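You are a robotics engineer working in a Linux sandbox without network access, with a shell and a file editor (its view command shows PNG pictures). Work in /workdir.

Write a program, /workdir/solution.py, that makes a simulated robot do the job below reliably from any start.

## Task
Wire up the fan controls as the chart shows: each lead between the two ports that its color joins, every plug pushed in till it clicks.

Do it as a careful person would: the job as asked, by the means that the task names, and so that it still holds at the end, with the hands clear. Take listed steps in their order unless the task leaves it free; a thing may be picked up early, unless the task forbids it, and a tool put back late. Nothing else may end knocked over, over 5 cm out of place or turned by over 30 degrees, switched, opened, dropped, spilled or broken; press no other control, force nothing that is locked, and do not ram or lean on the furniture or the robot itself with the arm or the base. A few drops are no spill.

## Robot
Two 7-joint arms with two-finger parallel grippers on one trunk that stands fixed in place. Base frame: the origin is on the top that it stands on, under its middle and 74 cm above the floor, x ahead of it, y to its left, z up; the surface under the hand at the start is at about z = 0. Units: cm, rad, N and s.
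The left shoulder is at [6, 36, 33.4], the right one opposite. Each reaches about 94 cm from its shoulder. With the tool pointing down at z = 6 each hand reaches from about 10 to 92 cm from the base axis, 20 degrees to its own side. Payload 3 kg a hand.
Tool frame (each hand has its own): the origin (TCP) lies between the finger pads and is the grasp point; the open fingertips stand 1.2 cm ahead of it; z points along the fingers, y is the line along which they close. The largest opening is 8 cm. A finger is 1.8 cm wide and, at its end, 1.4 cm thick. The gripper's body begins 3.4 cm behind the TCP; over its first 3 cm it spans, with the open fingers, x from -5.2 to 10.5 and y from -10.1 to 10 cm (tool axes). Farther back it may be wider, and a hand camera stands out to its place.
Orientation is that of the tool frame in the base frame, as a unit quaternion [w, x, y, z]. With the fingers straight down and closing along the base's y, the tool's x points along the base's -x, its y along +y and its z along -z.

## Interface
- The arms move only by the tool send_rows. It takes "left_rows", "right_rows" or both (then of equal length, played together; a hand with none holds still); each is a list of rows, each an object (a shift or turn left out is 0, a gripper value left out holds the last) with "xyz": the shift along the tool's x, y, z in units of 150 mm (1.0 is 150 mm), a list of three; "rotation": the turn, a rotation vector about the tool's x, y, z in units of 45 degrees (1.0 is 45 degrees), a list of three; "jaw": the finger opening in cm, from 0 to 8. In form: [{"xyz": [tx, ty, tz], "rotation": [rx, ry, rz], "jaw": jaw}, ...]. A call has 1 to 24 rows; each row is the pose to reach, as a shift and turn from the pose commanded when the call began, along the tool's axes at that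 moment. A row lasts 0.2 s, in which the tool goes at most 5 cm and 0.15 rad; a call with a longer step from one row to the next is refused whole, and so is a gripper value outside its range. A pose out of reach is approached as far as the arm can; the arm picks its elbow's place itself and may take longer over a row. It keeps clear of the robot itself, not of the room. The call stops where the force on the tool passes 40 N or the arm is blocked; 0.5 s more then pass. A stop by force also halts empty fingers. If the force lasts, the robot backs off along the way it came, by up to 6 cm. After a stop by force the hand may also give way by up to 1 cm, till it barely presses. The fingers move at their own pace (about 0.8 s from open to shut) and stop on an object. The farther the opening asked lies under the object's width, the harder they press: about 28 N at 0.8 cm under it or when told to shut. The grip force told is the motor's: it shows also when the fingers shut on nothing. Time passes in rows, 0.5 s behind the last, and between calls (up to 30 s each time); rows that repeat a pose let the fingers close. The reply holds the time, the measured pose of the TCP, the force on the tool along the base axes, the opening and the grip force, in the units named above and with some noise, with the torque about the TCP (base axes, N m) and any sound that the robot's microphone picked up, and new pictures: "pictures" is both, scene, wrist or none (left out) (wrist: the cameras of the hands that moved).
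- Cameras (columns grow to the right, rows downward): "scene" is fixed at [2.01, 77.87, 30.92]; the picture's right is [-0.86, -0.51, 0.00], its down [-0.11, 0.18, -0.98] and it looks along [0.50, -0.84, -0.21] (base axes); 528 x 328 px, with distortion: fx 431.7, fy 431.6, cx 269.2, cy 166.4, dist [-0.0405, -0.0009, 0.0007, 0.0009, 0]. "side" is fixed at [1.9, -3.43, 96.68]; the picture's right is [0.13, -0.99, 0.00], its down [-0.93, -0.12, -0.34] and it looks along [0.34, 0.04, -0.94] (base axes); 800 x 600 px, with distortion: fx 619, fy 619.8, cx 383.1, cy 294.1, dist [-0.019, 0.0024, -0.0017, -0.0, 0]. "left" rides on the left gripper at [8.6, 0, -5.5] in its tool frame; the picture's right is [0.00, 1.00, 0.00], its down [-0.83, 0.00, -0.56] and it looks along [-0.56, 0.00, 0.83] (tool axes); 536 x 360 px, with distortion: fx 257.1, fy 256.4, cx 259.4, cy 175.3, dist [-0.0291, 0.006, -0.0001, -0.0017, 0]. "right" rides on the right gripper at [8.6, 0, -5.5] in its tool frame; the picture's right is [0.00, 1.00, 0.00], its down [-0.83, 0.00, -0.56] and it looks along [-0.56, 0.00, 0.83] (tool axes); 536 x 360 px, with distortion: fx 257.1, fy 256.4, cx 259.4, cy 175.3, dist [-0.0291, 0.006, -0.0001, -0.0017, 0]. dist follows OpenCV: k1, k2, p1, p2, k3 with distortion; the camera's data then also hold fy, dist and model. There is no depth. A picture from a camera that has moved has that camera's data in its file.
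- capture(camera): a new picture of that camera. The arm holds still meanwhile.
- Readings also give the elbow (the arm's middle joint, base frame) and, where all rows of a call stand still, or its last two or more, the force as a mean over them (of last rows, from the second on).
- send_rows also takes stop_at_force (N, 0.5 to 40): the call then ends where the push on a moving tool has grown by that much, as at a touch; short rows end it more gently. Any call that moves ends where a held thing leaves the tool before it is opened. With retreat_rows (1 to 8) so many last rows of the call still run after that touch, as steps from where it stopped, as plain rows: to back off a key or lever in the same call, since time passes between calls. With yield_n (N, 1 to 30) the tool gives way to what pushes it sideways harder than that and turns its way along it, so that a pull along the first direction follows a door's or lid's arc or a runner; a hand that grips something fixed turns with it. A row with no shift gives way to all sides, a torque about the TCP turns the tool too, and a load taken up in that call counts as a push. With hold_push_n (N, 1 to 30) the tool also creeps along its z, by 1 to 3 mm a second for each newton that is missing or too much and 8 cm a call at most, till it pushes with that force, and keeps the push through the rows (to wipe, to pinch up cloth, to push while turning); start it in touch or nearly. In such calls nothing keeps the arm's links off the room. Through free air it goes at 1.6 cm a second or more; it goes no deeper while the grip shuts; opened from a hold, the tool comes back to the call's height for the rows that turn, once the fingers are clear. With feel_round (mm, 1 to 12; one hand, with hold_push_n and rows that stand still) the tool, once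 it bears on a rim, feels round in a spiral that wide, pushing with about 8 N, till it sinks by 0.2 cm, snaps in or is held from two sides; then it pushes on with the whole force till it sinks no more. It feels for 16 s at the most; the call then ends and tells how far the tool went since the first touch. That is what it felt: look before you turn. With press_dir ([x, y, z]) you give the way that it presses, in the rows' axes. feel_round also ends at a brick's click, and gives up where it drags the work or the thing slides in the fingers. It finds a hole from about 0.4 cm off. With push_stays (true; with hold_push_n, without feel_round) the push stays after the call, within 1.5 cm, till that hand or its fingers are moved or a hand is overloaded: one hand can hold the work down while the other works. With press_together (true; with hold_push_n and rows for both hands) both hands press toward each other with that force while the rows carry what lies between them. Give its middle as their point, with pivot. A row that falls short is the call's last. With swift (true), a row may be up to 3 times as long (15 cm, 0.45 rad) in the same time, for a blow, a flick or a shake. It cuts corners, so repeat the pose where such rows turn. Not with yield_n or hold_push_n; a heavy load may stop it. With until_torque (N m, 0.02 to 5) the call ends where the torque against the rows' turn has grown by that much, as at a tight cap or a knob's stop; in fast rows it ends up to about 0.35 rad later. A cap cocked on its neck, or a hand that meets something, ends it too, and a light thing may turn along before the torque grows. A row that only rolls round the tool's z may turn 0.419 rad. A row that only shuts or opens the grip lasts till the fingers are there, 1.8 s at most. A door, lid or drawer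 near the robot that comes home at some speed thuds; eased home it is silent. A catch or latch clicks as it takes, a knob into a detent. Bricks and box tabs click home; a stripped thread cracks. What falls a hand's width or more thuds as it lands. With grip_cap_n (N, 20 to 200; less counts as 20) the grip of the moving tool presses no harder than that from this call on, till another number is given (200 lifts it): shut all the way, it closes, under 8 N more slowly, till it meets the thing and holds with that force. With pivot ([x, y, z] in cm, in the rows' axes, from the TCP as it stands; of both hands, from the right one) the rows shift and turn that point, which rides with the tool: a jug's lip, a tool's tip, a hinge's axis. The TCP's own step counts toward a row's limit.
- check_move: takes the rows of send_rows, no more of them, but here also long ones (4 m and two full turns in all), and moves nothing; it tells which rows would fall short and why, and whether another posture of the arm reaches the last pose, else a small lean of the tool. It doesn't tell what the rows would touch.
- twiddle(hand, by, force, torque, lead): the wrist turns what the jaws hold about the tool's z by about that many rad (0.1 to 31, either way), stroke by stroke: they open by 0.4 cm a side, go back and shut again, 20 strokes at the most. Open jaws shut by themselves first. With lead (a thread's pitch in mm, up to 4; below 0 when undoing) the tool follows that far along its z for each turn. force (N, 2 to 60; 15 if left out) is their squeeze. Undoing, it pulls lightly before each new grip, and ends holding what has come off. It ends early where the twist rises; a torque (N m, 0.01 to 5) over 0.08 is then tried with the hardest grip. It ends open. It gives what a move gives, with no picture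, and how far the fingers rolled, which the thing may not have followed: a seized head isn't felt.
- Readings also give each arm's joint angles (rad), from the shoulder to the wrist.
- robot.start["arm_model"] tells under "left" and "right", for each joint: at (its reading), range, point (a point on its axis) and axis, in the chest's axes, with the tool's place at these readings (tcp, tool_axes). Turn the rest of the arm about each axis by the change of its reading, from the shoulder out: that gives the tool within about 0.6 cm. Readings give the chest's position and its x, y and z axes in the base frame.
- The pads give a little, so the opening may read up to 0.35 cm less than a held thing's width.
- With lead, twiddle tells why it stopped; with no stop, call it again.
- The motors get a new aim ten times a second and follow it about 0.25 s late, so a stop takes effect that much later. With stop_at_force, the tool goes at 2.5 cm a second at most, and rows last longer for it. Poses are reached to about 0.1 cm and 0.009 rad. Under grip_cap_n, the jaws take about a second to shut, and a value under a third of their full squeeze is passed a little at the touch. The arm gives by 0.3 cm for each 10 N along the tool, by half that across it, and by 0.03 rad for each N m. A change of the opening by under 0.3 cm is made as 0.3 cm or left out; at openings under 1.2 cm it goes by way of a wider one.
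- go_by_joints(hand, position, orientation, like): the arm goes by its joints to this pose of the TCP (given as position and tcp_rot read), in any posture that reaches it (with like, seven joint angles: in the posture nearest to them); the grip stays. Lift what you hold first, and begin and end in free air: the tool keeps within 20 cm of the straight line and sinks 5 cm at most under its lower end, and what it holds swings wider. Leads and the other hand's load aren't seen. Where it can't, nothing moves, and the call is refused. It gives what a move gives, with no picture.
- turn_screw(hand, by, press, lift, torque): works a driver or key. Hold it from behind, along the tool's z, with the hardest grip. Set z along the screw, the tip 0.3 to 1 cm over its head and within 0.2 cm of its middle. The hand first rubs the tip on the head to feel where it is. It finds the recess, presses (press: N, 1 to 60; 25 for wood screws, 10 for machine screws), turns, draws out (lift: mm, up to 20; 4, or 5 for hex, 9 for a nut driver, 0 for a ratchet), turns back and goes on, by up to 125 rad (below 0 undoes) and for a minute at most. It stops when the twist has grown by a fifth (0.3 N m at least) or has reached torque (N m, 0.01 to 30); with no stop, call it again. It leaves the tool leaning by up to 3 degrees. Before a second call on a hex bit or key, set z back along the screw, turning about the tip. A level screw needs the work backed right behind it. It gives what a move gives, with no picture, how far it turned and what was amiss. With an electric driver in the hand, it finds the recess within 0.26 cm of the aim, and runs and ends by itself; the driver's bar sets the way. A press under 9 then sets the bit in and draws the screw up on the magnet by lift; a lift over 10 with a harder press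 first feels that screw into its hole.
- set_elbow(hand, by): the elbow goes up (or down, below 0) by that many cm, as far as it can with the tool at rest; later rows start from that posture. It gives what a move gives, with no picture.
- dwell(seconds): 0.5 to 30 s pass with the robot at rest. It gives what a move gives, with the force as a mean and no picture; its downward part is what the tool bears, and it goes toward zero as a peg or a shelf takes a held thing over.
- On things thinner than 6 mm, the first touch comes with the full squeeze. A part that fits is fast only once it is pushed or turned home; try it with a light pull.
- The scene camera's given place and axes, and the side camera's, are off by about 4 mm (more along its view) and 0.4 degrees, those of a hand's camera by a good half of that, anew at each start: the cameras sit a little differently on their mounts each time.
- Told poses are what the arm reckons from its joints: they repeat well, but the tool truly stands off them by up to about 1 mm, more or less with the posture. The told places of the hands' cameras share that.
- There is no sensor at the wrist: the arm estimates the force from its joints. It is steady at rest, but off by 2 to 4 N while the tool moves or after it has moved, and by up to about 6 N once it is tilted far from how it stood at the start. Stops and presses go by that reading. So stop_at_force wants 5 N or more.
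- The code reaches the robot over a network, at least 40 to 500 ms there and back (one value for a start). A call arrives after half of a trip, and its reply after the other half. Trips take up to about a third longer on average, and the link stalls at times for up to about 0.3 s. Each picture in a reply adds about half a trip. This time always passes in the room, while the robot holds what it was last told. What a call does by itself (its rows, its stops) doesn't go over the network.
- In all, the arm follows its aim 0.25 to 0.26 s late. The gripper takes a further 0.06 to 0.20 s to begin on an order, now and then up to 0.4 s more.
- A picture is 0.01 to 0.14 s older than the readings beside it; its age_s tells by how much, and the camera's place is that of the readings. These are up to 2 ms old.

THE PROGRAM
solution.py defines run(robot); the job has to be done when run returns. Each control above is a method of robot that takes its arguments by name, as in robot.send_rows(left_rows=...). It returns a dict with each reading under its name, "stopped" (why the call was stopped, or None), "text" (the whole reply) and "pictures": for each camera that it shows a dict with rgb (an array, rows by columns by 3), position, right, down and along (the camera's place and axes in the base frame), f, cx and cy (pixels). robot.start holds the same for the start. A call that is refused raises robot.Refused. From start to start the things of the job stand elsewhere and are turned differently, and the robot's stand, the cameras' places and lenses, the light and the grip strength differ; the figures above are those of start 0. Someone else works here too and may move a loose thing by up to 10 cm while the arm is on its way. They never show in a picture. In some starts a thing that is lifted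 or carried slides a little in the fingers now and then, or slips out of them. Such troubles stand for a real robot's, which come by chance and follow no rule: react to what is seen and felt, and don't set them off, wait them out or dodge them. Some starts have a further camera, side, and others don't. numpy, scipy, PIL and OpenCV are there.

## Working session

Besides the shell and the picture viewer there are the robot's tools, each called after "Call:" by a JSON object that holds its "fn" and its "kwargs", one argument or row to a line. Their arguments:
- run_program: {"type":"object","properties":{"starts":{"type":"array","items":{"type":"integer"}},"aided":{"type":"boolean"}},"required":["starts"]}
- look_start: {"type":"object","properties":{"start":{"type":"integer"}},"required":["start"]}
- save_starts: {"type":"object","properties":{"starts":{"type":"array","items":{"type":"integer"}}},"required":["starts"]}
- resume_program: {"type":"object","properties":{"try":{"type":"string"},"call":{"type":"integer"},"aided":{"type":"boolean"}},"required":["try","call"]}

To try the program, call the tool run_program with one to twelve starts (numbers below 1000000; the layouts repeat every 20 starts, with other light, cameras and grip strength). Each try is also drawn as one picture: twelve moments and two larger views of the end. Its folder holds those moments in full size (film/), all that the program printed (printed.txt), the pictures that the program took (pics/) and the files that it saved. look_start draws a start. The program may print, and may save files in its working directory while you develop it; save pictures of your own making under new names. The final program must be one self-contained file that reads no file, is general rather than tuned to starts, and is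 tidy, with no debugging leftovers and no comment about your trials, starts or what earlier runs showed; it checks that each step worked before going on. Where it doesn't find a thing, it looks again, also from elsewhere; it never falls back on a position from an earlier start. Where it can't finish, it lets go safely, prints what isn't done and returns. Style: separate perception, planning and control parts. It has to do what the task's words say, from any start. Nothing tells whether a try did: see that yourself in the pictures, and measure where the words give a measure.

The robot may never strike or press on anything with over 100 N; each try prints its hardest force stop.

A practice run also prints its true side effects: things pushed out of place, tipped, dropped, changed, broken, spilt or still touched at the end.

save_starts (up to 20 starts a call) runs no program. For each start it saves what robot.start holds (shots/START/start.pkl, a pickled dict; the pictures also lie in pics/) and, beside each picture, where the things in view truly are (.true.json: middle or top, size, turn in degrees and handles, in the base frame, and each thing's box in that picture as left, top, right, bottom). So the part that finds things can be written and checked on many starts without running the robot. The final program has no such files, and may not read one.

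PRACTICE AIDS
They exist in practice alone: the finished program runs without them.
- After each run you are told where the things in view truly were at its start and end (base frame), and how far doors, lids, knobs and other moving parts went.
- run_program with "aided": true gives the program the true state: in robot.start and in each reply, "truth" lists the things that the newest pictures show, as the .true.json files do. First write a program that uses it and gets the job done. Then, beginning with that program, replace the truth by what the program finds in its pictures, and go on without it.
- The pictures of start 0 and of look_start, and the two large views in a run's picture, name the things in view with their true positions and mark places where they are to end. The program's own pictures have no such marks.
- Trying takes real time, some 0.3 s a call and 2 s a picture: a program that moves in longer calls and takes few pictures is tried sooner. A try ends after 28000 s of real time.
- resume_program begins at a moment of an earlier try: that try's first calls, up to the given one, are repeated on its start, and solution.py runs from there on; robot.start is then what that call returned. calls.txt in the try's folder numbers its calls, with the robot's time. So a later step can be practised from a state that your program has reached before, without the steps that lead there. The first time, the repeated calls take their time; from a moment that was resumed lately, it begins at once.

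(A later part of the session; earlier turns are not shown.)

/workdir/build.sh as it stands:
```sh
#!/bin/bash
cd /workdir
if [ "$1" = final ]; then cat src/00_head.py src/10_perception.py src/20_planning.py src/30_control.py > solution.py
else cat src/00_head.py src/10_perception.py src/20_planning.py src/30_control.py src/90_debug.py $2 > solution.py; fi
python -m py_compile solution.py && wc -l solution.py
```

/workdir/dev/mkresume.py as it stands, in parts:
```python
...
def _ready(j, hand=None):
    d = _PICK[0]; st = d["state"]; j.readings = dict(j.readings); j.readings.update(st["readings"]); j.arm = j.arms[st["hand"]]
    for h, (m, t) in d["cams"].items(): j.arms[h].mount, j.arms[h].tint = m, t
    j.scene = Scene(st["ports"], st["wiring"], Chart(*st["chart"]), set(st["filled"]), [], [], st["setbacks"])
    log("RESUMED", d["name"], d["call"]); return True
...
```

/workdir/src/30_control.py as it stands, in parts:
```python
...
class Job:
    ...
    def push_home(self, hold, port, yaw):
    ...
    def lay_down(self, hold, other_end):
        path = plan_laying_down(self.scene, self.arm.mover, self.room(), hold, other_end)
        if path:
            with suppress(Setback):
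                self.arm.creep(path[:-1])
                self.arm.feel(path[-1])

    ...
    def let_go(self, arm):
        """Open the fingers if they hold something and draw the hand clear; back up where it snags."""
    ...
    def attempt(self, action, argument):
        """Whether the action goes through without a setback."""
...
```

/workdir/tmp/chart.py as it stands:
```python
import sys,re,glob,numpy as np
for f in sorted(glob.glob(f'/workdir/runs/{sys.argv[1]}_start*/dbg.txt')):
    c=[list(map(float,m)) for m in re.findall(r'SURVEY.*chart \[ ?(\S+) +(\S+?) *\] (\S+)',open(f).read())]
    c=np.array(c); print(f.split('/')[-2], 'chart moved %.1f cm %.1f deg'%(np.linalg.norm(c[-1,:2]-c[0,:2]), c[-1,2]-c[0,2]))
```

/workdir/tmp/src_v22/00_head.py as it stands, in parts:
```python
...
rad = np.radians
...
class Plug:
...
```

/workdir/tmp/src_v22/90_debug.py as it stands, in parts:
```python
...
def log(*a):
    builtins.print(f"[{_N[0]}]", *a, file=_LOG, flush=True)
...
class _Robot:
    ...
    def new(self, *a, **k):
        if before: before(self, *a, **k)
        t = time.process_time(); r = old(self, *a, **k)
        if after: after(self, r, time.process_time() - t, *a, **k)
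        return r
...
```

```bash
cd /workdir; for s in 60 100 101; do echo == $s; grep -E "Setback|LEANT|press False|stop at" runs/035_start$s/dbg.txt | cut -c1-260; done; python tmp/chart.py 035; ./build.sh final; python -c "import solution"; grep -n -i -E "debug|truth|pickle|open\(|start [0-9]|trial" solution.py
```

```text
== 60
[86]    stop at [45.46 -4.83  1.76] [-13. -18.] force [ 1.  -0.4  1.5] -> [ 0.3 -1.3  4.6] guard 8
[404]    stop at [49.95 -9.32  1.6 ] [-4. -2.] force [ 5.5 12.2  0.1] -> [-0.7  0.1 -0.7] guard None
[411] PRINT Setback: the lead is stuck
== 100
[252]    stop at [40.16 -9.41  1.74] [ 34. -18.] force [ 0.  -0.4 -1.8] -> [-0.1  0.4  1.6] guard 8
== 101
[169]    stop at [35.54 -1.82  1.55] [62. -0.] force [-2.   2.  -0.3] -> [1.5 1.1 1. ] guard 8
[357] PRINT Setback: there is no room round the plug
035_start100 chart moved 1.7 cm 4.6 deg
035_start101 chart moved 1.7 cm 3.3 deg
035_start60 chart moved 2.4 cm 4.2 deg
2108 solution.py
```

View /workdir/runs/035_start60/film.png

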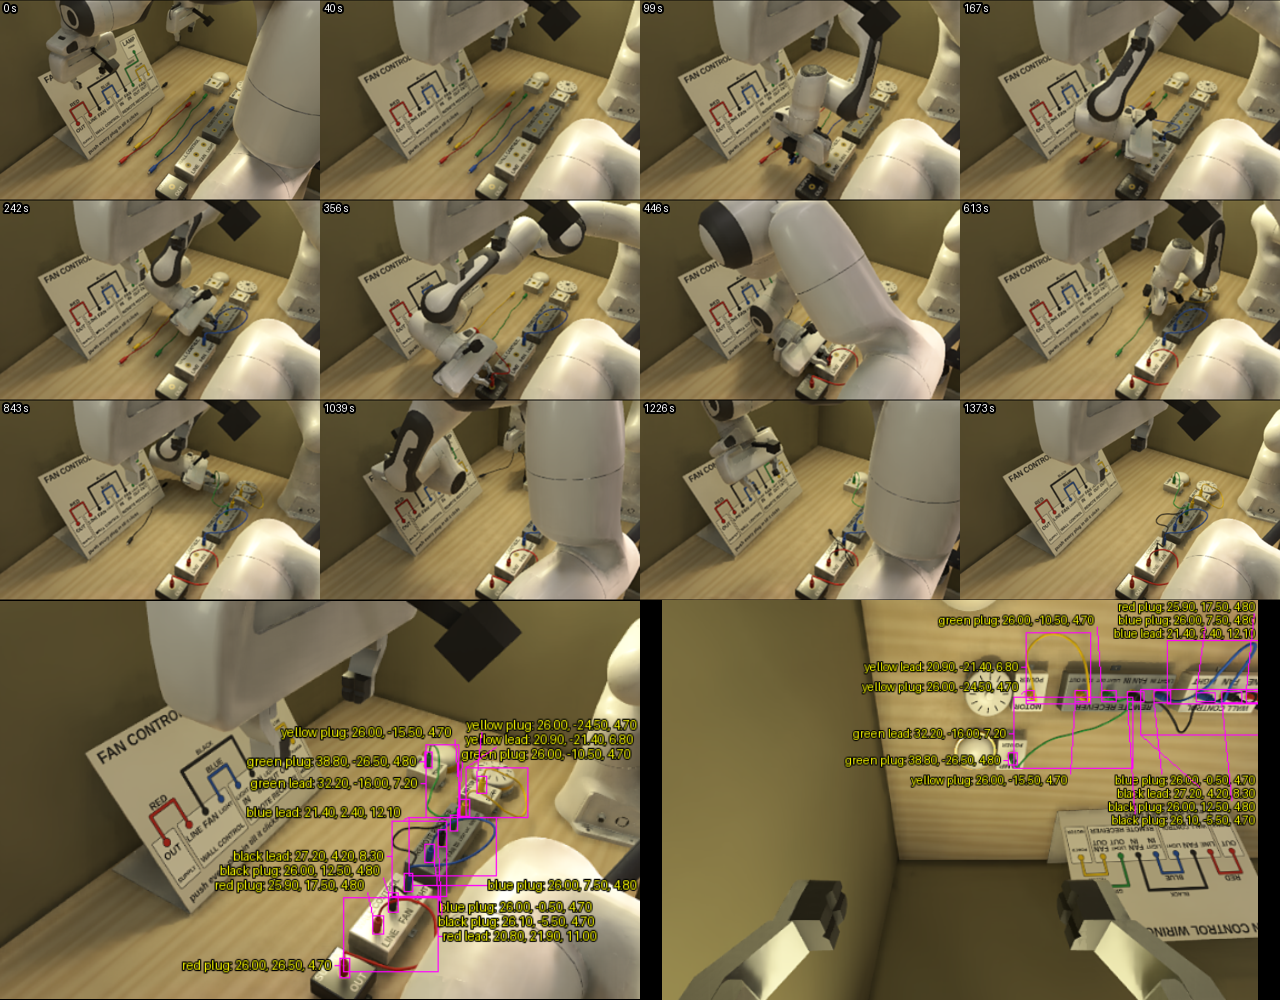

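```bash
cd /workdir; cat dev/mkresume.py; cat build.sh; sed -n 176,186p runs/034_start60/calls.txt | cut -c1-200
```

```text
from runlib import *
import base64, zlib
out={}
for a in sys.argv[1:]:
    name,c=a.split(':'); r=Run(name); c=min(r.states,key=lambda k:abs(k-int(c))); st=r.states[c]
    cams={p['hand']:(p['mount'],p['args'][3]) for p in r.d['pics'] if p['mount'] is not None}
    out[round(st['readings']['right_position'][0]+st['ports'].sum(),2)]=dict(start=r.d['start'],state=st,cams=cams,name=name,call=c)
    print(name,c,file=sys.stderr)
blob=base64.b64encode(zlib.compress(pickle.dumps(list(out.values()))))
print(f'''
import base64, zlib
_RES = pickle.loads(zlib.decompress(base64.b64decode({blob!r})))
def _ready(j, hand=None):
    d = _PICK[0]; st = d["state"]; j.readings = dict(j.readings); j.readings.update(st["readings"]); j.arm = j.arms[st["hand"]]
    for h, (m, t) in d["cams"].items(): j.arms[h].mount, j.arms[h].tint = m, t
    j.scene = Scene(st["ports"], st["wiring"], Chart(*st["chart"]), set(st["filled"]), [], [], st["setbacks"])
    log("RESUMED", d["name"], d["call"]); return True
Job.get_ready = _ready
_PICK = [None]; _run0 = run
def run(robot):
    rep = robot.dwell(seconds=0.5); p = np.array(robot.capture(camera="scene")["pictures"]["scene"]["position"])
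    d = _PICK[0] = min(_RES, key=lambda d: np.linalg.norm(d["start"]["pictures"]["scene"]["position"] - p))
    class R:
        start = dict(d["start"]); Refused = robot.Refused
        def __getattr__(s, n): return getattr(robot, n)
    _run0(R())
''')
#!/bin/bash
cd /workdir
if [ "$1" = final ]; then cat src/00_head.py src/10_perception.py src/20_planning.py src/30_control.py > solution.py
else cat src/00_head.py src/10_perception.py src/20_planning.py src/30_control.py src/90_debug.py $2 > solution.py; fi
python -m py_compile solution.py && wc -l solution.py
176 450.7 s send_rows
177 450.8 s capture
178 452.4 s send_rows
179 452.6 s capture
180 455.3 s send_rows
181 457.5 s send_rows
182 458.5 s send_rows
183 459.5 s send_rows
184 460.5 s send_rows
185 461.5 s send_rows
186 462.5 s send_rows
```

```bash
cd /workdir/dev; python mkresume.py 034_start60:163 > ../tmp/extra.py; cd ..; cat >> tmp/extra.py <<'E'
def _work(j):
    live = dict(j.robot.dwell(seconds=0.5)); _ready(j); j.readings = live; j.arm = j.arms["left"]; j.latched = 3
    j.scene.ports[1, :2] = (25.96, 17.57)
    hold = Plug("red", np.array([-0.05, 0.04, 0.87]), np.array([-np.sin(rad(84)), 0, np.cos(rad(84))]))
    try:
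        j.push_home(hold, 1, 0.0); j.scene.filled.add(1); log("clicked at once")
    except Setback as s:
        log("SETBACK", s); j.lay_down(hold, np.array([25.99, 26.43, 7.0]))
    j.let_go(j.arm)
    for _ in range(3):
        if 1 not in j.scene.filled: j.attempt(j.step, 0)
Job.work = _work
E
./build.sh x tmp/extra.py
```

```text
2242 solution.py034_start60 163
```

Call:
{"fn": "resume_program", "kwargs": {
  "try": "034_start60",
  "call": 179,
  "aided": false
}}

```text
start 60: the program ran to its end; ended at 593 s after 70 calls; force stops 0; side effects: none; picture: runs/036_start60/film.png
truly, at the start (base frame, cm): blue lead middle [34.1, 5.0, 0.3]; blue plug middle [35.3, 23.1, 0.6], turned 176.0 degrees; blue plug middle [33.0, -13.2, 0.6], turned -3.0 degrees; green lead middle [38.2, -1.2, 0.3]; green plug middle [37.4, 17.0, 0.6], turned -178.0 degrees; green plug middle [39.0, -19.4, 0.6], turned 3.0 degrees; red lead middle [43.5, 7.7, 0.3]; red plug middle [45.1, 25.8, 0.6], turned 174.0 degrees; red plug middle [42.0, -10.5, 0.6], turned -4.0 degrees; yellow lead middle [44.5, 0.3, 0.3]; yellow plug middle [45.1, 18.4, 0.6], turned 177.0 degrees; yellow plug middle [44.1, -17.9, 0.6], turned -1.0 degrees; black lead middle [53.2, 0.5, 0.4]; black plug middle [48.8, 17.9, 0.6], turned -169.0 degrees; black plug middle [57.7, -16.8, 0.7], turned 1.0 degrees; wiring chart middle [63.4, 10.7, 13.3], turned -92.0 degrees
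truly, at the end (base frame, cm): blue lead middle [21.4, 2.3, 12.0]; blue plug middle [26.0, 7.5, 4.7], turned -161.0 degrees; blue plug middle [26.0, -0.5, 4.7], turned -26.0 degrees; green lead middle [38.2, -1.2, 0.3]; green plug middle [37.4, 17.0, 0.7], turned -178.0 degrees; green plug middle [39.0, -19.4, 0.6], turned 3.0 degrees; red lead middle [21.0, 21.7, 11.0]; red plug middle [26.0, 26.5, 4.7], turned 170.0 degrees; red plug middle [26.0, 17.5, 4.7], turned -53.0 degrees; yellow lead middle [44.5, 0.5, 0.3]; yellow plug middle [45.0, 18.7, 0.7], turned 165.0 degrees; yellow plug middle [44.0, -17.6, 0.7], turned 5.0 degrees; black lead middle [53.2, 0.5, 0.4]; black plug middle [48.8, 17.9, 0.6], turned -169.0 degrees; black plug middle [57.7, -16.8, 0.7], turned 1.0 degrees
[68] Not plugged in: wall FAN, receiver FAN IN, receiver LIGHT OUT, receiver FAN OUT, motor POWER, lamp POWER
real 166 s, cpu 17 s
```

```bash
cd /workdir; cut -c1-260 runs/036_start60/dbg.txt | grep -E "press|SETBACK|Setback|clicked|heard"; ./build.sh final; python -c "import solution"; grep -c -E "pickle|truth|_LOG" solution.py; cp solution.py tmp/final_v23.py
```

```text
[20]    press False at [26.64 17.54] grip 24.9: 1.17/0 1.05/3 0.97/4 0.89/11 0.84/12 0.79/20 0.73/23 0.61/26 0.53/26 0.33/26 0.26/27 0.08/26 -0.14/25 -0.27/24 -0.39/26 -0.39/34 -0.38/10
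[21] SETBACK the plug has given way in the fingers
[60]    heard snap stopped 
[62]    press True at [26.69 17.53] grip 25.6: 1.15/0 1.05/-0 0.95/2 0.80/4 0.74/6 0.64/9 0.53/14 0.49/16 0.27/15 0.08/15 0.05/17 0.05/6
2108 solution.py
0
```

Call:
{"fn": "run_program", "kwargs": {
  "starts": [102,103,104,105,106,107,108,109,110,111],
  "aided": false
}}

```text
start 102: the program ran to its end; ended at 1381 s after 602 calls; force stops 0; side effects: none; picture: runs/037_start102/film.png
truly, at the start (base frame, cm): blue lead middle [34.3, -2.7, 0.3]; blue plug middle [34.7, 15.5, 0.6], turned 178.0 degrees; blue plug middle [34.1, -20.9, 0.6], turned 0.0 degrees; green lead middle [38.8, -4.5, 0.3]; green plug middle [39.3, 13.7, 0.6], turned 178.0 degrees; green plug middle [38.3, -22.7, 0.6], turned -1.0 degrees; red lead middle [42.5, -4.0, 0.3]; red plug middle [42.6, 14.2, 0.6], turned 179.0 degrees; red plug middle [42.6, -22.2, 0.6], turned 1.0 degrees; yellow lead middle [45.0, 2.6, 0.3]; yellow plug middle [45.4, 20.7, 0.6], turned 178.0 degrees; yellow plug middle [44.7, -15.6, 0.6], turned 0.0 degrees; black lead middle [52.1, -6.5, 0.4]; black plug middle [48.4, 11.2, 0.7], turned 12.0 degrees; black plug middle [55.3, -24.2, 0.6], turned -176.0 degrees; wiring chart middle [63.1, 4.2, 13.3], turned -91.0 degrees
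truly, at the end (base frame, cm): blue lead middle [21.4, -2.7, 12.0]; blue plug middle [26.0, 2.5, 4.8], turned -159.0 degrees; blue plug middle [26.0, -5.5, 4.7], turned -28.0 degrees; green lead middle [32.0, -21.1, 7.2]; green plug middle [38.8, -31.5, 4.7], turned -133.0 degrees; green plug middle [26.0, -15.5, 4.7], turned -24.0 degrees; red lead middle [23.2, 15.5, 13.4]; red plug middle [26.0, 12.5, 4.7], turned 62.0 degrees; red plug middle [26.0, 21.5, 4.7], turned 39.0 degrees; yellow lead middle [20.8, -26.1, 8.0]; yellow plug middle [26.0, -29.5, 4.7], turned -50.0 degrees; yellow plug middle [26.0, -20.5, 4.7], turned -5.0 degrees; black lead middle [25.8, 1.2, 8.8]; black plug middle [26.0, 7.5, 4.7], turned 45.0 degrees; black plug middle [26.0, -10.5, 4.7], turned -136.0 degrees
All five leads are plugged in.

start 103: the program ran to its end; ended at 1728 s after 631 calls; force stops 0; side effects: none; picture: runs/037_start103/film.png
truly, at the start (base frame, cm): blue lead middle [33.1, 0.7, 0.3]; blue plug middle [34.3, 18.8, 0.7], turned 171.0 degrees; blue plug middle [31.9, -17.4, 0.7], turned 88.0 degrees; green lead middle [39.6, 9.2, 0.4]; green plug middle [40.2, 26.9, 0.6], turned 168.0 degrees; green plug middle [46.3, -6.9, 0.7], turned 32.0 degrees; red lead middle [42.0, 2.5, 0.3]; red plug middle [42.9, 20.7, 0.6], turned 176.0 degrees; red plug middle [41.1, -15.6, 0.6], turned -2.0 degrees; yellow lead middle [48.1, -7.4, 0.3]; yellow plug middle [44.1, 10.3, 0.6], turned -168.0 degrees; yellow plug middle [52.3, -25.1, 0.6], turned 13.0 degrees; black lead middle [48.5, -10.8, 0.4]; black plug middle [49.1, 7.4, 0.6], turned 178.0 degrees; black plug middle [48.3, -28.9, 0.6], turned 0.0 degrees; wiring chart middle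 [62.1, 8.1, 13.3], turned -90.0 degrees
truly, at the end (base frame, cm): blue lead middle [21.7, 2.6, 12.5]; blue plug middle [26.0, 7.5, 4.7], turned -155.0 degrees; blue plug middle [26.0, -0.5, 4.7], turned -63.0 degrees; green lead middle [29.5, -21.8, 8.4]; green plug middle [38.8, -26.5, 4.7], turned -115.0 degrees; green plug middle [26.1, -10.5, 4.7], turned 126.0 degrees; red lead middle [21.1, 23.5, 11.2]; red plug middle [26.0, 26.5, 4.7], turned -152.0 degrees; red plug middle [26.0, 17.5, 4.7], turned -2.0 degrees; yellow lead middle [21.4, -19.7, 5.4]; yellow plug middle [26.0, -15.5, 4.7], turned -164.0 degrees; yellow plug middle [26.0, -24.5, 4.7], turned 40.0 degrees; black lead middle [23.0, 2.9, 12.0]; black plug middle [26.0, 12.5, 4.8], turned -81.0 degrees; black plug middle [26.0, -5.5, 4.7], turned -86.0 degrees
Setback: the plug has given way in the fingers
Setback: the left arm was held up: stopped in row 4 (left hand): the force on the tool changed by as much as was asked; the commanded pose now lies on the row's line, as far along as the tool got
Setback: there is no room over the plug
Setback: there is no room over the plug
All five leads are plugged in.

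start 104: the program ran to its end; ended at 1381 s after 511 calls; force stops 0; side effects: none; picture: runs/037_start104/film.png
truly, at the start (base frame, cm): blue lead middle [33.4, 1.0, 0.3]; blue plug middle [32.6, 19.1, 0.6], turned -178.0 degrees; blue plug middle [34.3, -17.2, 0.6], turned 3.0 degrees; green lead middle [37.4, -0.8, 0.3]; green plug middle [38.0, 17.3, 0.7], turned -175.0 degrees; green plug middle [37.2, -19.0, 0.6], turned 0.0 degrees; red lead middle [38.7, 6.5, 0.3]; red plug middle [36.8, 24.5, 0.6], turned -175.0 degrees; red plug middle [40.9, -11.6, 0.6], turned 7.0 degrees; yellow lead middle [46.5, -8.4, 0.3]; yellow plug middle [46.0, 9.7, 0.6], turned -179.0 degrees; yellow plug middle [47.3, -26.6, 0.6], turned 3.0 degrees; black lead middle [48.5, 6.5, 0.3]; black plug middle [48.8, 24.7, 0.6], turned 179.0 degrees; black plug middle [48.3, -11.6, 0.6], turned 0.0 degrees; wiring chart middle [62.9, 6.9, 13.3], turned -92.0 degrees
truly, at the end (base frame, cm): blue lead middle [20.9, 6.3, 10.1]; blue plug middle [26.0, 7.5, 4.8], turned -169.0 degrees; blue plug middle [26.0, -0.5, 4.7], turned -20.0 degrees; green lead middle [32.3, -15.5, 8.1]; green plug middle [38.8, -26.5, 4.7], turned 18.0 degrees; green plug middle [26.0, -10.5, 4.7], turned -176.0 degrees; red lead middle [21.3, 23.4, 11.6]; red plug middle [26.0, 26.5, 4.7], turned -153.0 degrees; red plug middle [26.0, 17.5, 4.7], turned -1.0 degrees; yellow lead middle [20.2, -20.7, 8.0]; yellow plug middle [25.9, -15.5, 4.8], turned -110.0 degrees; yellow plug middle [26.0, -24.5, 4.7], turned 40.0 degrees; black lead middle [23.2, 2.5, 12.1]; black plug middle [26.0, 12.5, 4.7], turned -48.0 degrees; black plug middle [26.0, -5.5, 4.7], turned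 -143.0 degrees
All five leads are plugged in.

start 105: the program ran to its end; ended at 1429 s after 526 calls; force stops 0; side effects: none; picture: runs/037_start105/film.png
truly, at the start (base frame, cm): blue lead middle [34.4, 3.8, 0.3]; blue plug middle [33.5, 21.9, 0.6], turned -178.0 degrees; blue plug middle [35.4, -14.4, 0.6], turned 3.0 degrees; green lead middle [38.6, 1.8, 0.3]; green plug middle [38.4, 20.0, 0.6], turned -180.0 degrees; green plug middle [38.8, -16.3, 0.6], turned 1.0 degrees; red lead middle [43.9, -6.6, 0.5]; red plug middle [43.4, 11.4, 0.6], turned 173.0 degrees; red plug middle [45.8, -24.6, 0.6], turned 1.0 degrees; yellow lead middle [45.4, 1.4, 0.4]; yellow plug middle [45.1, 19.3, 0.6], turned -167.0 degrees; yellow plug middle [41.9, -16.2, 0.6], turned -7.0 degrees; black lead middle [45.9, 9.0, 0.3]; black plug middle [43.5, 27.0, 0.6], turned -173.0 degrees; black plug middle [48.3, -9.0, 0.6], turned 8.0 degrees; wiring chart middle [62.2, 5.9, 13.3], turned -89.0 degrees
truly, at the end (base frame, cm): blue lead middle [21.4, 2.4, 12.2]; blue plug middle [26.0, 7.5, 4.7], turned -165.0 degrees; blue plug middle [26.0, -0.5, 4.7], turned -36.0 degrees; green lead middle [31.8, -16.4, 7.2]; green plug middle [38.8, -26.5, 4.8], turned -108.0 degrees; green plug middle [26.0, -10.5, 4.7], turned -7.0 degrees; red lead middle [21.4, 21.2, 11.7]; red plug middle [26.0, 26.5, 4.7], turned -167.0 degrees; red plug middle [26.0, 17.5, 4.7], turned -45.0 degrees; yellow lead middle [20.2, -20.1, 7.1]; yellow plug middle [25.9, -15.5, 4.7], turned -95.0 degrees; yellow plug middle [25.9, -24.6, 4.8], turned 31.0 degrees; black lead middle [22.3, 3.5, 11.9]; black plug middle [26.0, 12.5, 4.8], turned -164.0 degrees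; black plug middle [25.9, -5.5, 4.8], turned -27.0 degrees
Setback: the plug has turned too far in the fingers
All five leads are plugged in.

start 106: the program ran to its end; ended at 1296 s after 480 calls; force stops 0; side effects: none; picture: runs/037_start106/film.png
truly, at the start (base frame, cm): blue lead middle [33.6, 3.8, 0.3]; blue plug middle [34.7, 22.0, 0.6], turned -3.0 degrees; blue plug middle [32.4, -14.3, 0.6], turned 176.0 degrees; green lead middle [34.6, -5.1, 0.3]; green plug middle [36.7, 12.9, 0.6], turned 169.0 degrees; green plug middle [32.9, -23.2, 0.6], turned -5.0 degrees; red lead middle [41.4, -1.4, 0.3]; red plug middle [42.0, 16.8, 0.6], turned 178.0 degrees; red plug middle [41.0, -19.6, 0.6], turned -1.0 degrees; yellow lead middle [40.4, 11.9, 0.4]; yellow plug middle [41.8, 29.6, 0.6], turned 169.0 degrees; yellow plug middle [46.2, -4.7, 0.6], turned 36.0 degrees; black lead middle [47.1, -10.1, 0.3]; black plug middle [49.4, 7.9, 0.6], turned 173.0 degrees; black plug middle [45.0, -28.2, 0.6], turned -6.0 degrees; wiring chart middle [62.7, 13.5, 13.3], turned -92.0 degrees
truly, at the end (base frame, cm): blue lead middle [21.4, 2.4, 12.0]; blue plug middle [26.0, 7.5, 4.7], turned -146.0 degrees; blue plug middle [26.0, -0.5, 4.8], turned -61.0 degrees; green lead middle [32.3, -15.7, 7.1]; green plug middle [26.0, -10.5, 4.7], turned 167.0 degrees; green plug middle [38.8, -26.5, 4.7], turned 56.0 degrees; red lead middle [21.6, 21.2, 12.1]; red plug middle [26.0, 17.5, 4.7], turned 152.0 degrees; red plug middle [26.0, 26.5, 4.7], turned 27.0 degrees; yellow lead middle [20.8, -21.1, 6.4]; yellow plug middle [26.0, -24.5, 4.7], turned -176.0 degrees; yellow plug middle [25.9, -15.5, 4.7], turned 132.0 degrees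; black lead middle [22.3, 3.4, 11.8]; black plug middle [26.0, 12.5, 4.8], turned -155.0 degrees; black plug middle [25.9, -5.5, 4.8], turned -36.0 degrees
All five leads are plugged in.

start 107: the program ran to its end; ended at 1244 s after 495 calls; force stops 0; side effects: none; picture: runs/037_start107/film.png
truly, at the start (base frame, cm): blue lead middle [35.0, 7.1, 0.3]; blue plug middle [33.6, 25.2, 0.6], turned -176.0 degrees; blue plug middle [36.4, -11.0, 0.6], turned 5.0 degrees; green lead middle [43.9, -6.4, 0.4]; green plug middle [39.0, 11.1, 0.6], turned 15.0 degrees; green plug middle [48.3, -24.0, 0.6], turned -169.0 degrees; red lead middle [41.8, 8.2, 0.4]; red plug middle [40.4, 26.2, 0.6], turned -176.0 degrees; red plug middle [43.0, -9.9, 0.7], turned -13.0 degrees; yellow lead middle [44.4, -6.5, 0.3]; yellow plug middle [44.2, 11.7, 0.6], turned 180.0 degrees; yellow plug middle [44.8, -24.7, 0.6], turned 1.0 degrees; black lead middle [49.7, 3.2, 0.3]; black plug middle [47.6, 21.3, 0.6], turned -174.0 degrees; black plug middle [51.9, -14.8, 0.6], turned 7.0 degrees; wiring chart middle [63.7, 10.7, 13.3], turned -91.0 degrees
truly, at the end (base frame, cm): blue lead middle [21.1, 5.1, 11.8]; blue plug middle [25.9, 7.5, 4.7], turned -81.0 degrees; blue plug middle [26.0, -0.5, 4.7], turned -10.0 degrees; green lead middle [32.9, -15.4, 9.8]; green plug middle [38.8, -26.5, 4.7], turned 68.0 degrees; green plug middle [26.0, -10.5, 4.7], turned 121.0 degrees; red lead middle [21.3, 23.5, 11.7]; red plug middle [26.0, 26.5, 4.7], turned -155.0 degrees; red plug middle [26.0, 17.5, 4.8], turned -1.0 degrees; yellow lead middle [21.0, -21.2, 6.8]; yellow plug middle [26.0, -24.5, 4.7], turned -151.0 degrees; yellow plug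 middle [26.1, -15.5, 4.7], turned 111.0 degrees; black lead middle [22.3, 3.4, 12.0]; black plug middle [26.0, 12.5, 4.8], turned -152.0 degrees; black plug middle [25.9, -5.5, 4.7], turned -23.0 degrees
All five leads are plugged in.

start 108: the program ran to its end; ended at 1154 s after 472 calls; force stops 0; side effects: none; picture: runs/037_start108/film.png
truly, at the start (base frame, cm): blue lead middle [34.9, 3.3, 0.3]; blue plug middle [34.8, 21.5, 0.6], turned 180.0 degrees; blue plug middle [35.0, -14.9, 0.6], turned 1.0 degrees; green lead middle [38.5, 3.8, 0.3]; green plug middle [38.5, 22.0, 0.6], turned 180.0 degrees; green plug middle [38.6, -14.4, 0.6], turned 1.0 degrees; red lead middle [42.5, 1.0, 0.3]; red plug middle [42.6, 19.2, 0.6], turned 179.0 degrees; red plug middle [42.6, -17.2, 0.6], turned 1.0 degrees; yellow lead middle [47.4, -6.3, 0.3]; yellow plug middle [45.8, 11.8, 0.6], turned -175.0 degrees; yellow plug middle [49.2, -24.4, 0.6], turned 6.0 degrees; black lead middle [51.6, -5.7, 0.3]; black plug middle [50.2, 12.4, 0.6], turned -176.0 degrees; black plug middle [53.3, -23.8, 0.6], turned 6.0 degrees; wiring chart middle [63.2, 8.8, 13.3], turned -92.0 degrees
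truly, at the end (base frame, cm): blue lead middle [21.1, 2.4, 12.0]; blue plug middle [26.0, 7.5, 4.8], turned -159.0 degrees; blue plug middle [25.9, -0.5, 4.8], turned -25.0 degrees; green lead middle [33.0, -15.1, 8.3]; green plug middle [38.8, -26.4, 4.8], turned -138.0 degrees; green plug middle [26.0, -10.5, 4.7], turned -21.0 degrees; red lead middle [21.1, 23.4, 11.5]; red plug middle [26.0, 26.5, 4.7], turned -150.0 degrees; red plug middle [26.0, 17.5, 4.8], turned -5.0 degrees; yellow lead middle [20.7, -21.2, 6.9]; yellow plug middle [26.0, -24.5, 4.7], turned -148.0 degrees; yellow plug middle [26.0, -15.5, 4.7], turned 99.0 degrees; black lead middle [22.3, 3.3, 11.5]; black plug middle [26.0, -5.5, 4.7], turned 157.0 degrees; black plug middle [26.0, 12.5, 4.7], turned 23.0 degrees
All five leads are plugged in.

start 109: the program ran to its end; ended at 1374 s after 496 calls; force stops 0; side effects: none; picture: runs/037_start109/film.png
truly, at the start (base frame, cm): blue lead middle [34.8, 0.9, 0.3]; blue plug middle [35.1, 19.0, 0.6], turned 0.0 degrees; blue plug middle [34.5, -17.3, 0.6], turned 178.0 degrees; green lead middle [38.6, 1.3, 0.3]; green plug middle [40.6, 19.3, 0.6], turned 168.0 degrees; green plug middle [38.5, -16.8, 0.6], turned 1.0 degrees; red lead middle [39.0, 9.0, 0.8]; red plug middle [35.4, 26.3, 0.8], turned -164.0 degrees; red plug middle [42.3, -8.4, 0.6], turned 0.0 degrees; yellow lead middle [45.7, 7.6, 0.3]; yellow plug middle [45.9, 25.7, 0.6], turned 179.0 degrees; yellow plug middle [45.7, -10.6, 0.6], turned 0.0 degrees; black lead middle [49.3, 2.9, 0.3]; black plug middle [49.6, 21.0, 0.6], turned 179.0 degrees; black plug middle [49.2, -15.3, 0.6], turned 0.0 degrees; wiring chart middle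 [63.0, -1.0, 13.3], turned -87.0 degrees
truly, at the end (base frame, cm): blue lead middle [20.9, 6.3, 10.2]; blue plug middle [26.0, 7.5, 4.7], turned -138.0 degrees; blue plug middle [26.0, -0.5, 4.7], turned -35.0 degrees; green lead middle [31.8, -16.6, 7.1]; green plug middle [38.8, -26.4, 4.7], turned -108.0 degrees; green plug middle [26.0, -10.5, 4.7], turned -18.0 degrees; red lead middle [22.3, 24.1, 12.5]; red plug middle [26.1, 26.5, 4.8], turned -171.0 degrees; red plug middle [26.0, 17.5, 4.7], turned 4.0 degrees; yellow lead middle [21.0, -21.2, 7.0]; yellow plug middle [26.0, -24.5, 4.7], turned -163.0 degrees; yellow plug middle [26.1, -15.5, 4.8], turned 117.0 degrees; black lead middle [22.4, 3.4, 11.7]; black plug middle [26.0, 12.5, 4.8], turned -157.0 degrees; black plug middle [26.1, -5.5, 4.7], turned -26.0 degrees
Setback: there is no room over the plug
All five leads are plugged in.

start 110: the program ran to its end; ended at 1202 s after 464 calls; force stops 0; side effects: none; picture: runs/037_start110/film.png
truly, at the start (base frame, cm): blue lead middle [32.4, -4.4, 0.3]; blue plug middle [33.2, 13.8, 0.6], turned 177.0 degrees; blue plug middle [31.8, -22.5, 0.6], turned -2.0 degrees; green lead middle [38.6, 0.1, 0.3]; green plug middle [38.1, 18.3, 0.6], turned -179.0 degrees; green plug middle [39.3, -18.0, 0.6], turned 2.0 degrees; red lead middle [42.5, -4.0, 0.3]; red plug middle [42.6, 14.2, 0.6], turned 179.0 degrees; red plug middle [42.6, -22.2, 0.6], turned 1.0 degrees; yellow lead middle [50.1, -15.2, 0.4]; yellow plug middle [45.0, 1.9, 0.6], turned -174.0 degrees; yellow plug middle [54.9, -32.4, 0.6], turned 4.0 degrees; black lead middle [51.5, -5.8, 0.3]; black plug middle [50.8, 12.0, 0.6], turned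 -164.0 degrees; black plug middle [46.7, -23.0, 0.6], turned -16.0 degrees; wiring chart middle [64.0, -3.8, 13.3], turned -90.0 degrees
truly, at the end (base frame, cm): blue lead middle [20.2, -2.8, 10.2]; blue plug middle [26.0, 2.5, 4.7], turned -160.0 degrees; blue plug middle [25.9, -5.5, 4.9], turned -28.0 degrees; green lead middle [31.9, -21.1, 7.2]; green plug middle [26.0, -15.5, 4.8], turned 167.0 degrees; green plug middle [38.8, -31.5, 4.7], turned 63.0 degrees; red lead middle [21.2, 18.4, 11.6]; red plug middle [26.0, 21.5, 4.7], turned -148.0 degrees; red plug middle [25.9, 12.5, 4.8], turned -5.0 degrees; yellow lead middle [20.8, -26.1, 6.9]; yellow plug middle [26.0, -29.5, 4.7], turned -160.0 degrees; yellow plug middle [26.0, -20.5, 4.7], turned 115.0 degrees; black lead middle [21.9, -1.3, 11.4]; black plug middle [26.0, 7.5, 4.7], turned -60.0 degrees; black plug middle [26.0, -10.5, 4.8], turned -86.0 degrees
All five leads are plugged in.

start 111: the program ran to its end; ended at 1559 s after 647 calls; force stops 0; side effects: none; picture: runs/037_start111/film.png
truly, at the start (base frame, cm): blue lead middle [34.4, 3.6, 0.3]; blue plug middle [33.4, 21.8, 0.6], turned -177.0 degrees; blue plug middle [35.6, -14.5, 0.6], turned 4.0 degrees; green lead middle [38.0, 5.2, 0.3]; green plug middle [37.5, 23.4, 0.6], turned -179.0 degrees; green plug middle [38.7, -12.9, 0.6], turned 2.0 degrees; red lead middle [42.1, 4.5, 0.3]; red plug middle [41.4, 22.7, 0.6], turned -178.0 degrees; red plug middle [43.0, -13.6, 0.6], turned 3.0 degrees; yellow lead middle [49.4, -3.4, 0.4]; yellow plug middle [45.8, 12.7, 0.6], turned 164.0 degrees; yellow plug middle [60.7, -17.0, 0.8], turned 18.0 degrees; black lead middle [50.6, 3.4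, 0.4]; black plug middle [49.2, 21.5, 0.6], turned 15.0 degrees; black plug middle [50.1, -14.8, 0.7], turned -174.0 degrees; wiring chart middle [63.5, 6.7, 13.3], turned -88.0 degrees
truly, at the end (base frame, cm): blue lead middle [20.4, 2.5, 10.8]; blue plug middle [26.0, 7.5, 4.7], turned -159.0 degrees; blue plug middle [26.0, -0.5, 4.7], turned -26.0 degrees; green lead middle [32.2, -15.9, 7.7]; green plug middle [26.0, -10.5, 4.7], turned 166.0 degrees; green plug middle [38.8, -26.5, 4.7], turned 71.0 degrees; red lead middle [21.2, 23.4, 11.6]; red plug middle [26.0, 26.5, 4.7], turned -148.0 degrees; red plug middle [26.0, 17.5, 4.8], turned -6.0 degrees; yellow lead middle [21.9, -20.0, 6.1]; yellow plug middle [26.0, -24.5, 4.8], turned 39.0 degrees; yellow plug middle [26.1, -15.5, 4.7], turned -99.0 degrees; black lead middle [22.5, 4.8, 12.0]; black plug middle [26.0, 12.5, 4.7], turned -149.0 degrees; black plug middle [26.0, -5.5, 4.7], turned -39.0 degrees
All five leads are plugged in.
```

```bash
cd /workdir; ls runs/037_start102/film; cat > tmp/ends.py <<'E'
import sys,glob
from PIL import Image, ImageDraw
run=sys.argv[1]
ds=sorted(glob.glob(f'runs/{run}_start*'))
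W,H=400,248
out=Image.new('RGB',(4*W,H*((len(ds)+1)//2)))
for i,d in enumerate(ds):
    fs=sorted(glob.glob(d+'/film/*'))
    fs=[f for f in fs if Image.open(f).size==Image.open(fs[0]).size]
    for k,f in enumerate((fs[0],fs[min(11,len(fs)-1)])):
        im=Image.open(f).convert('RGB').resize((W,H),Image.LANCZOS)
        ImageDraw.Draw(im).text((4,4),d.split('_')[-1]+(' end' if k else ' begin'),fill='yellow')
        out.paste(im,(((i%2)*2+k)*W,(i//2)*H))
out.save(f'tmp/ends_{run}.png')
E
python tmp/ends.py 037
```

```text
00_0s.png
01_40s.png
02_95s.png
03_158s.png
04_199s.png
05_321s.png
06_407s.png
07_596s.png
08_738s.png
09_1020s.png
10_1191s.png
11_1381s.png
```

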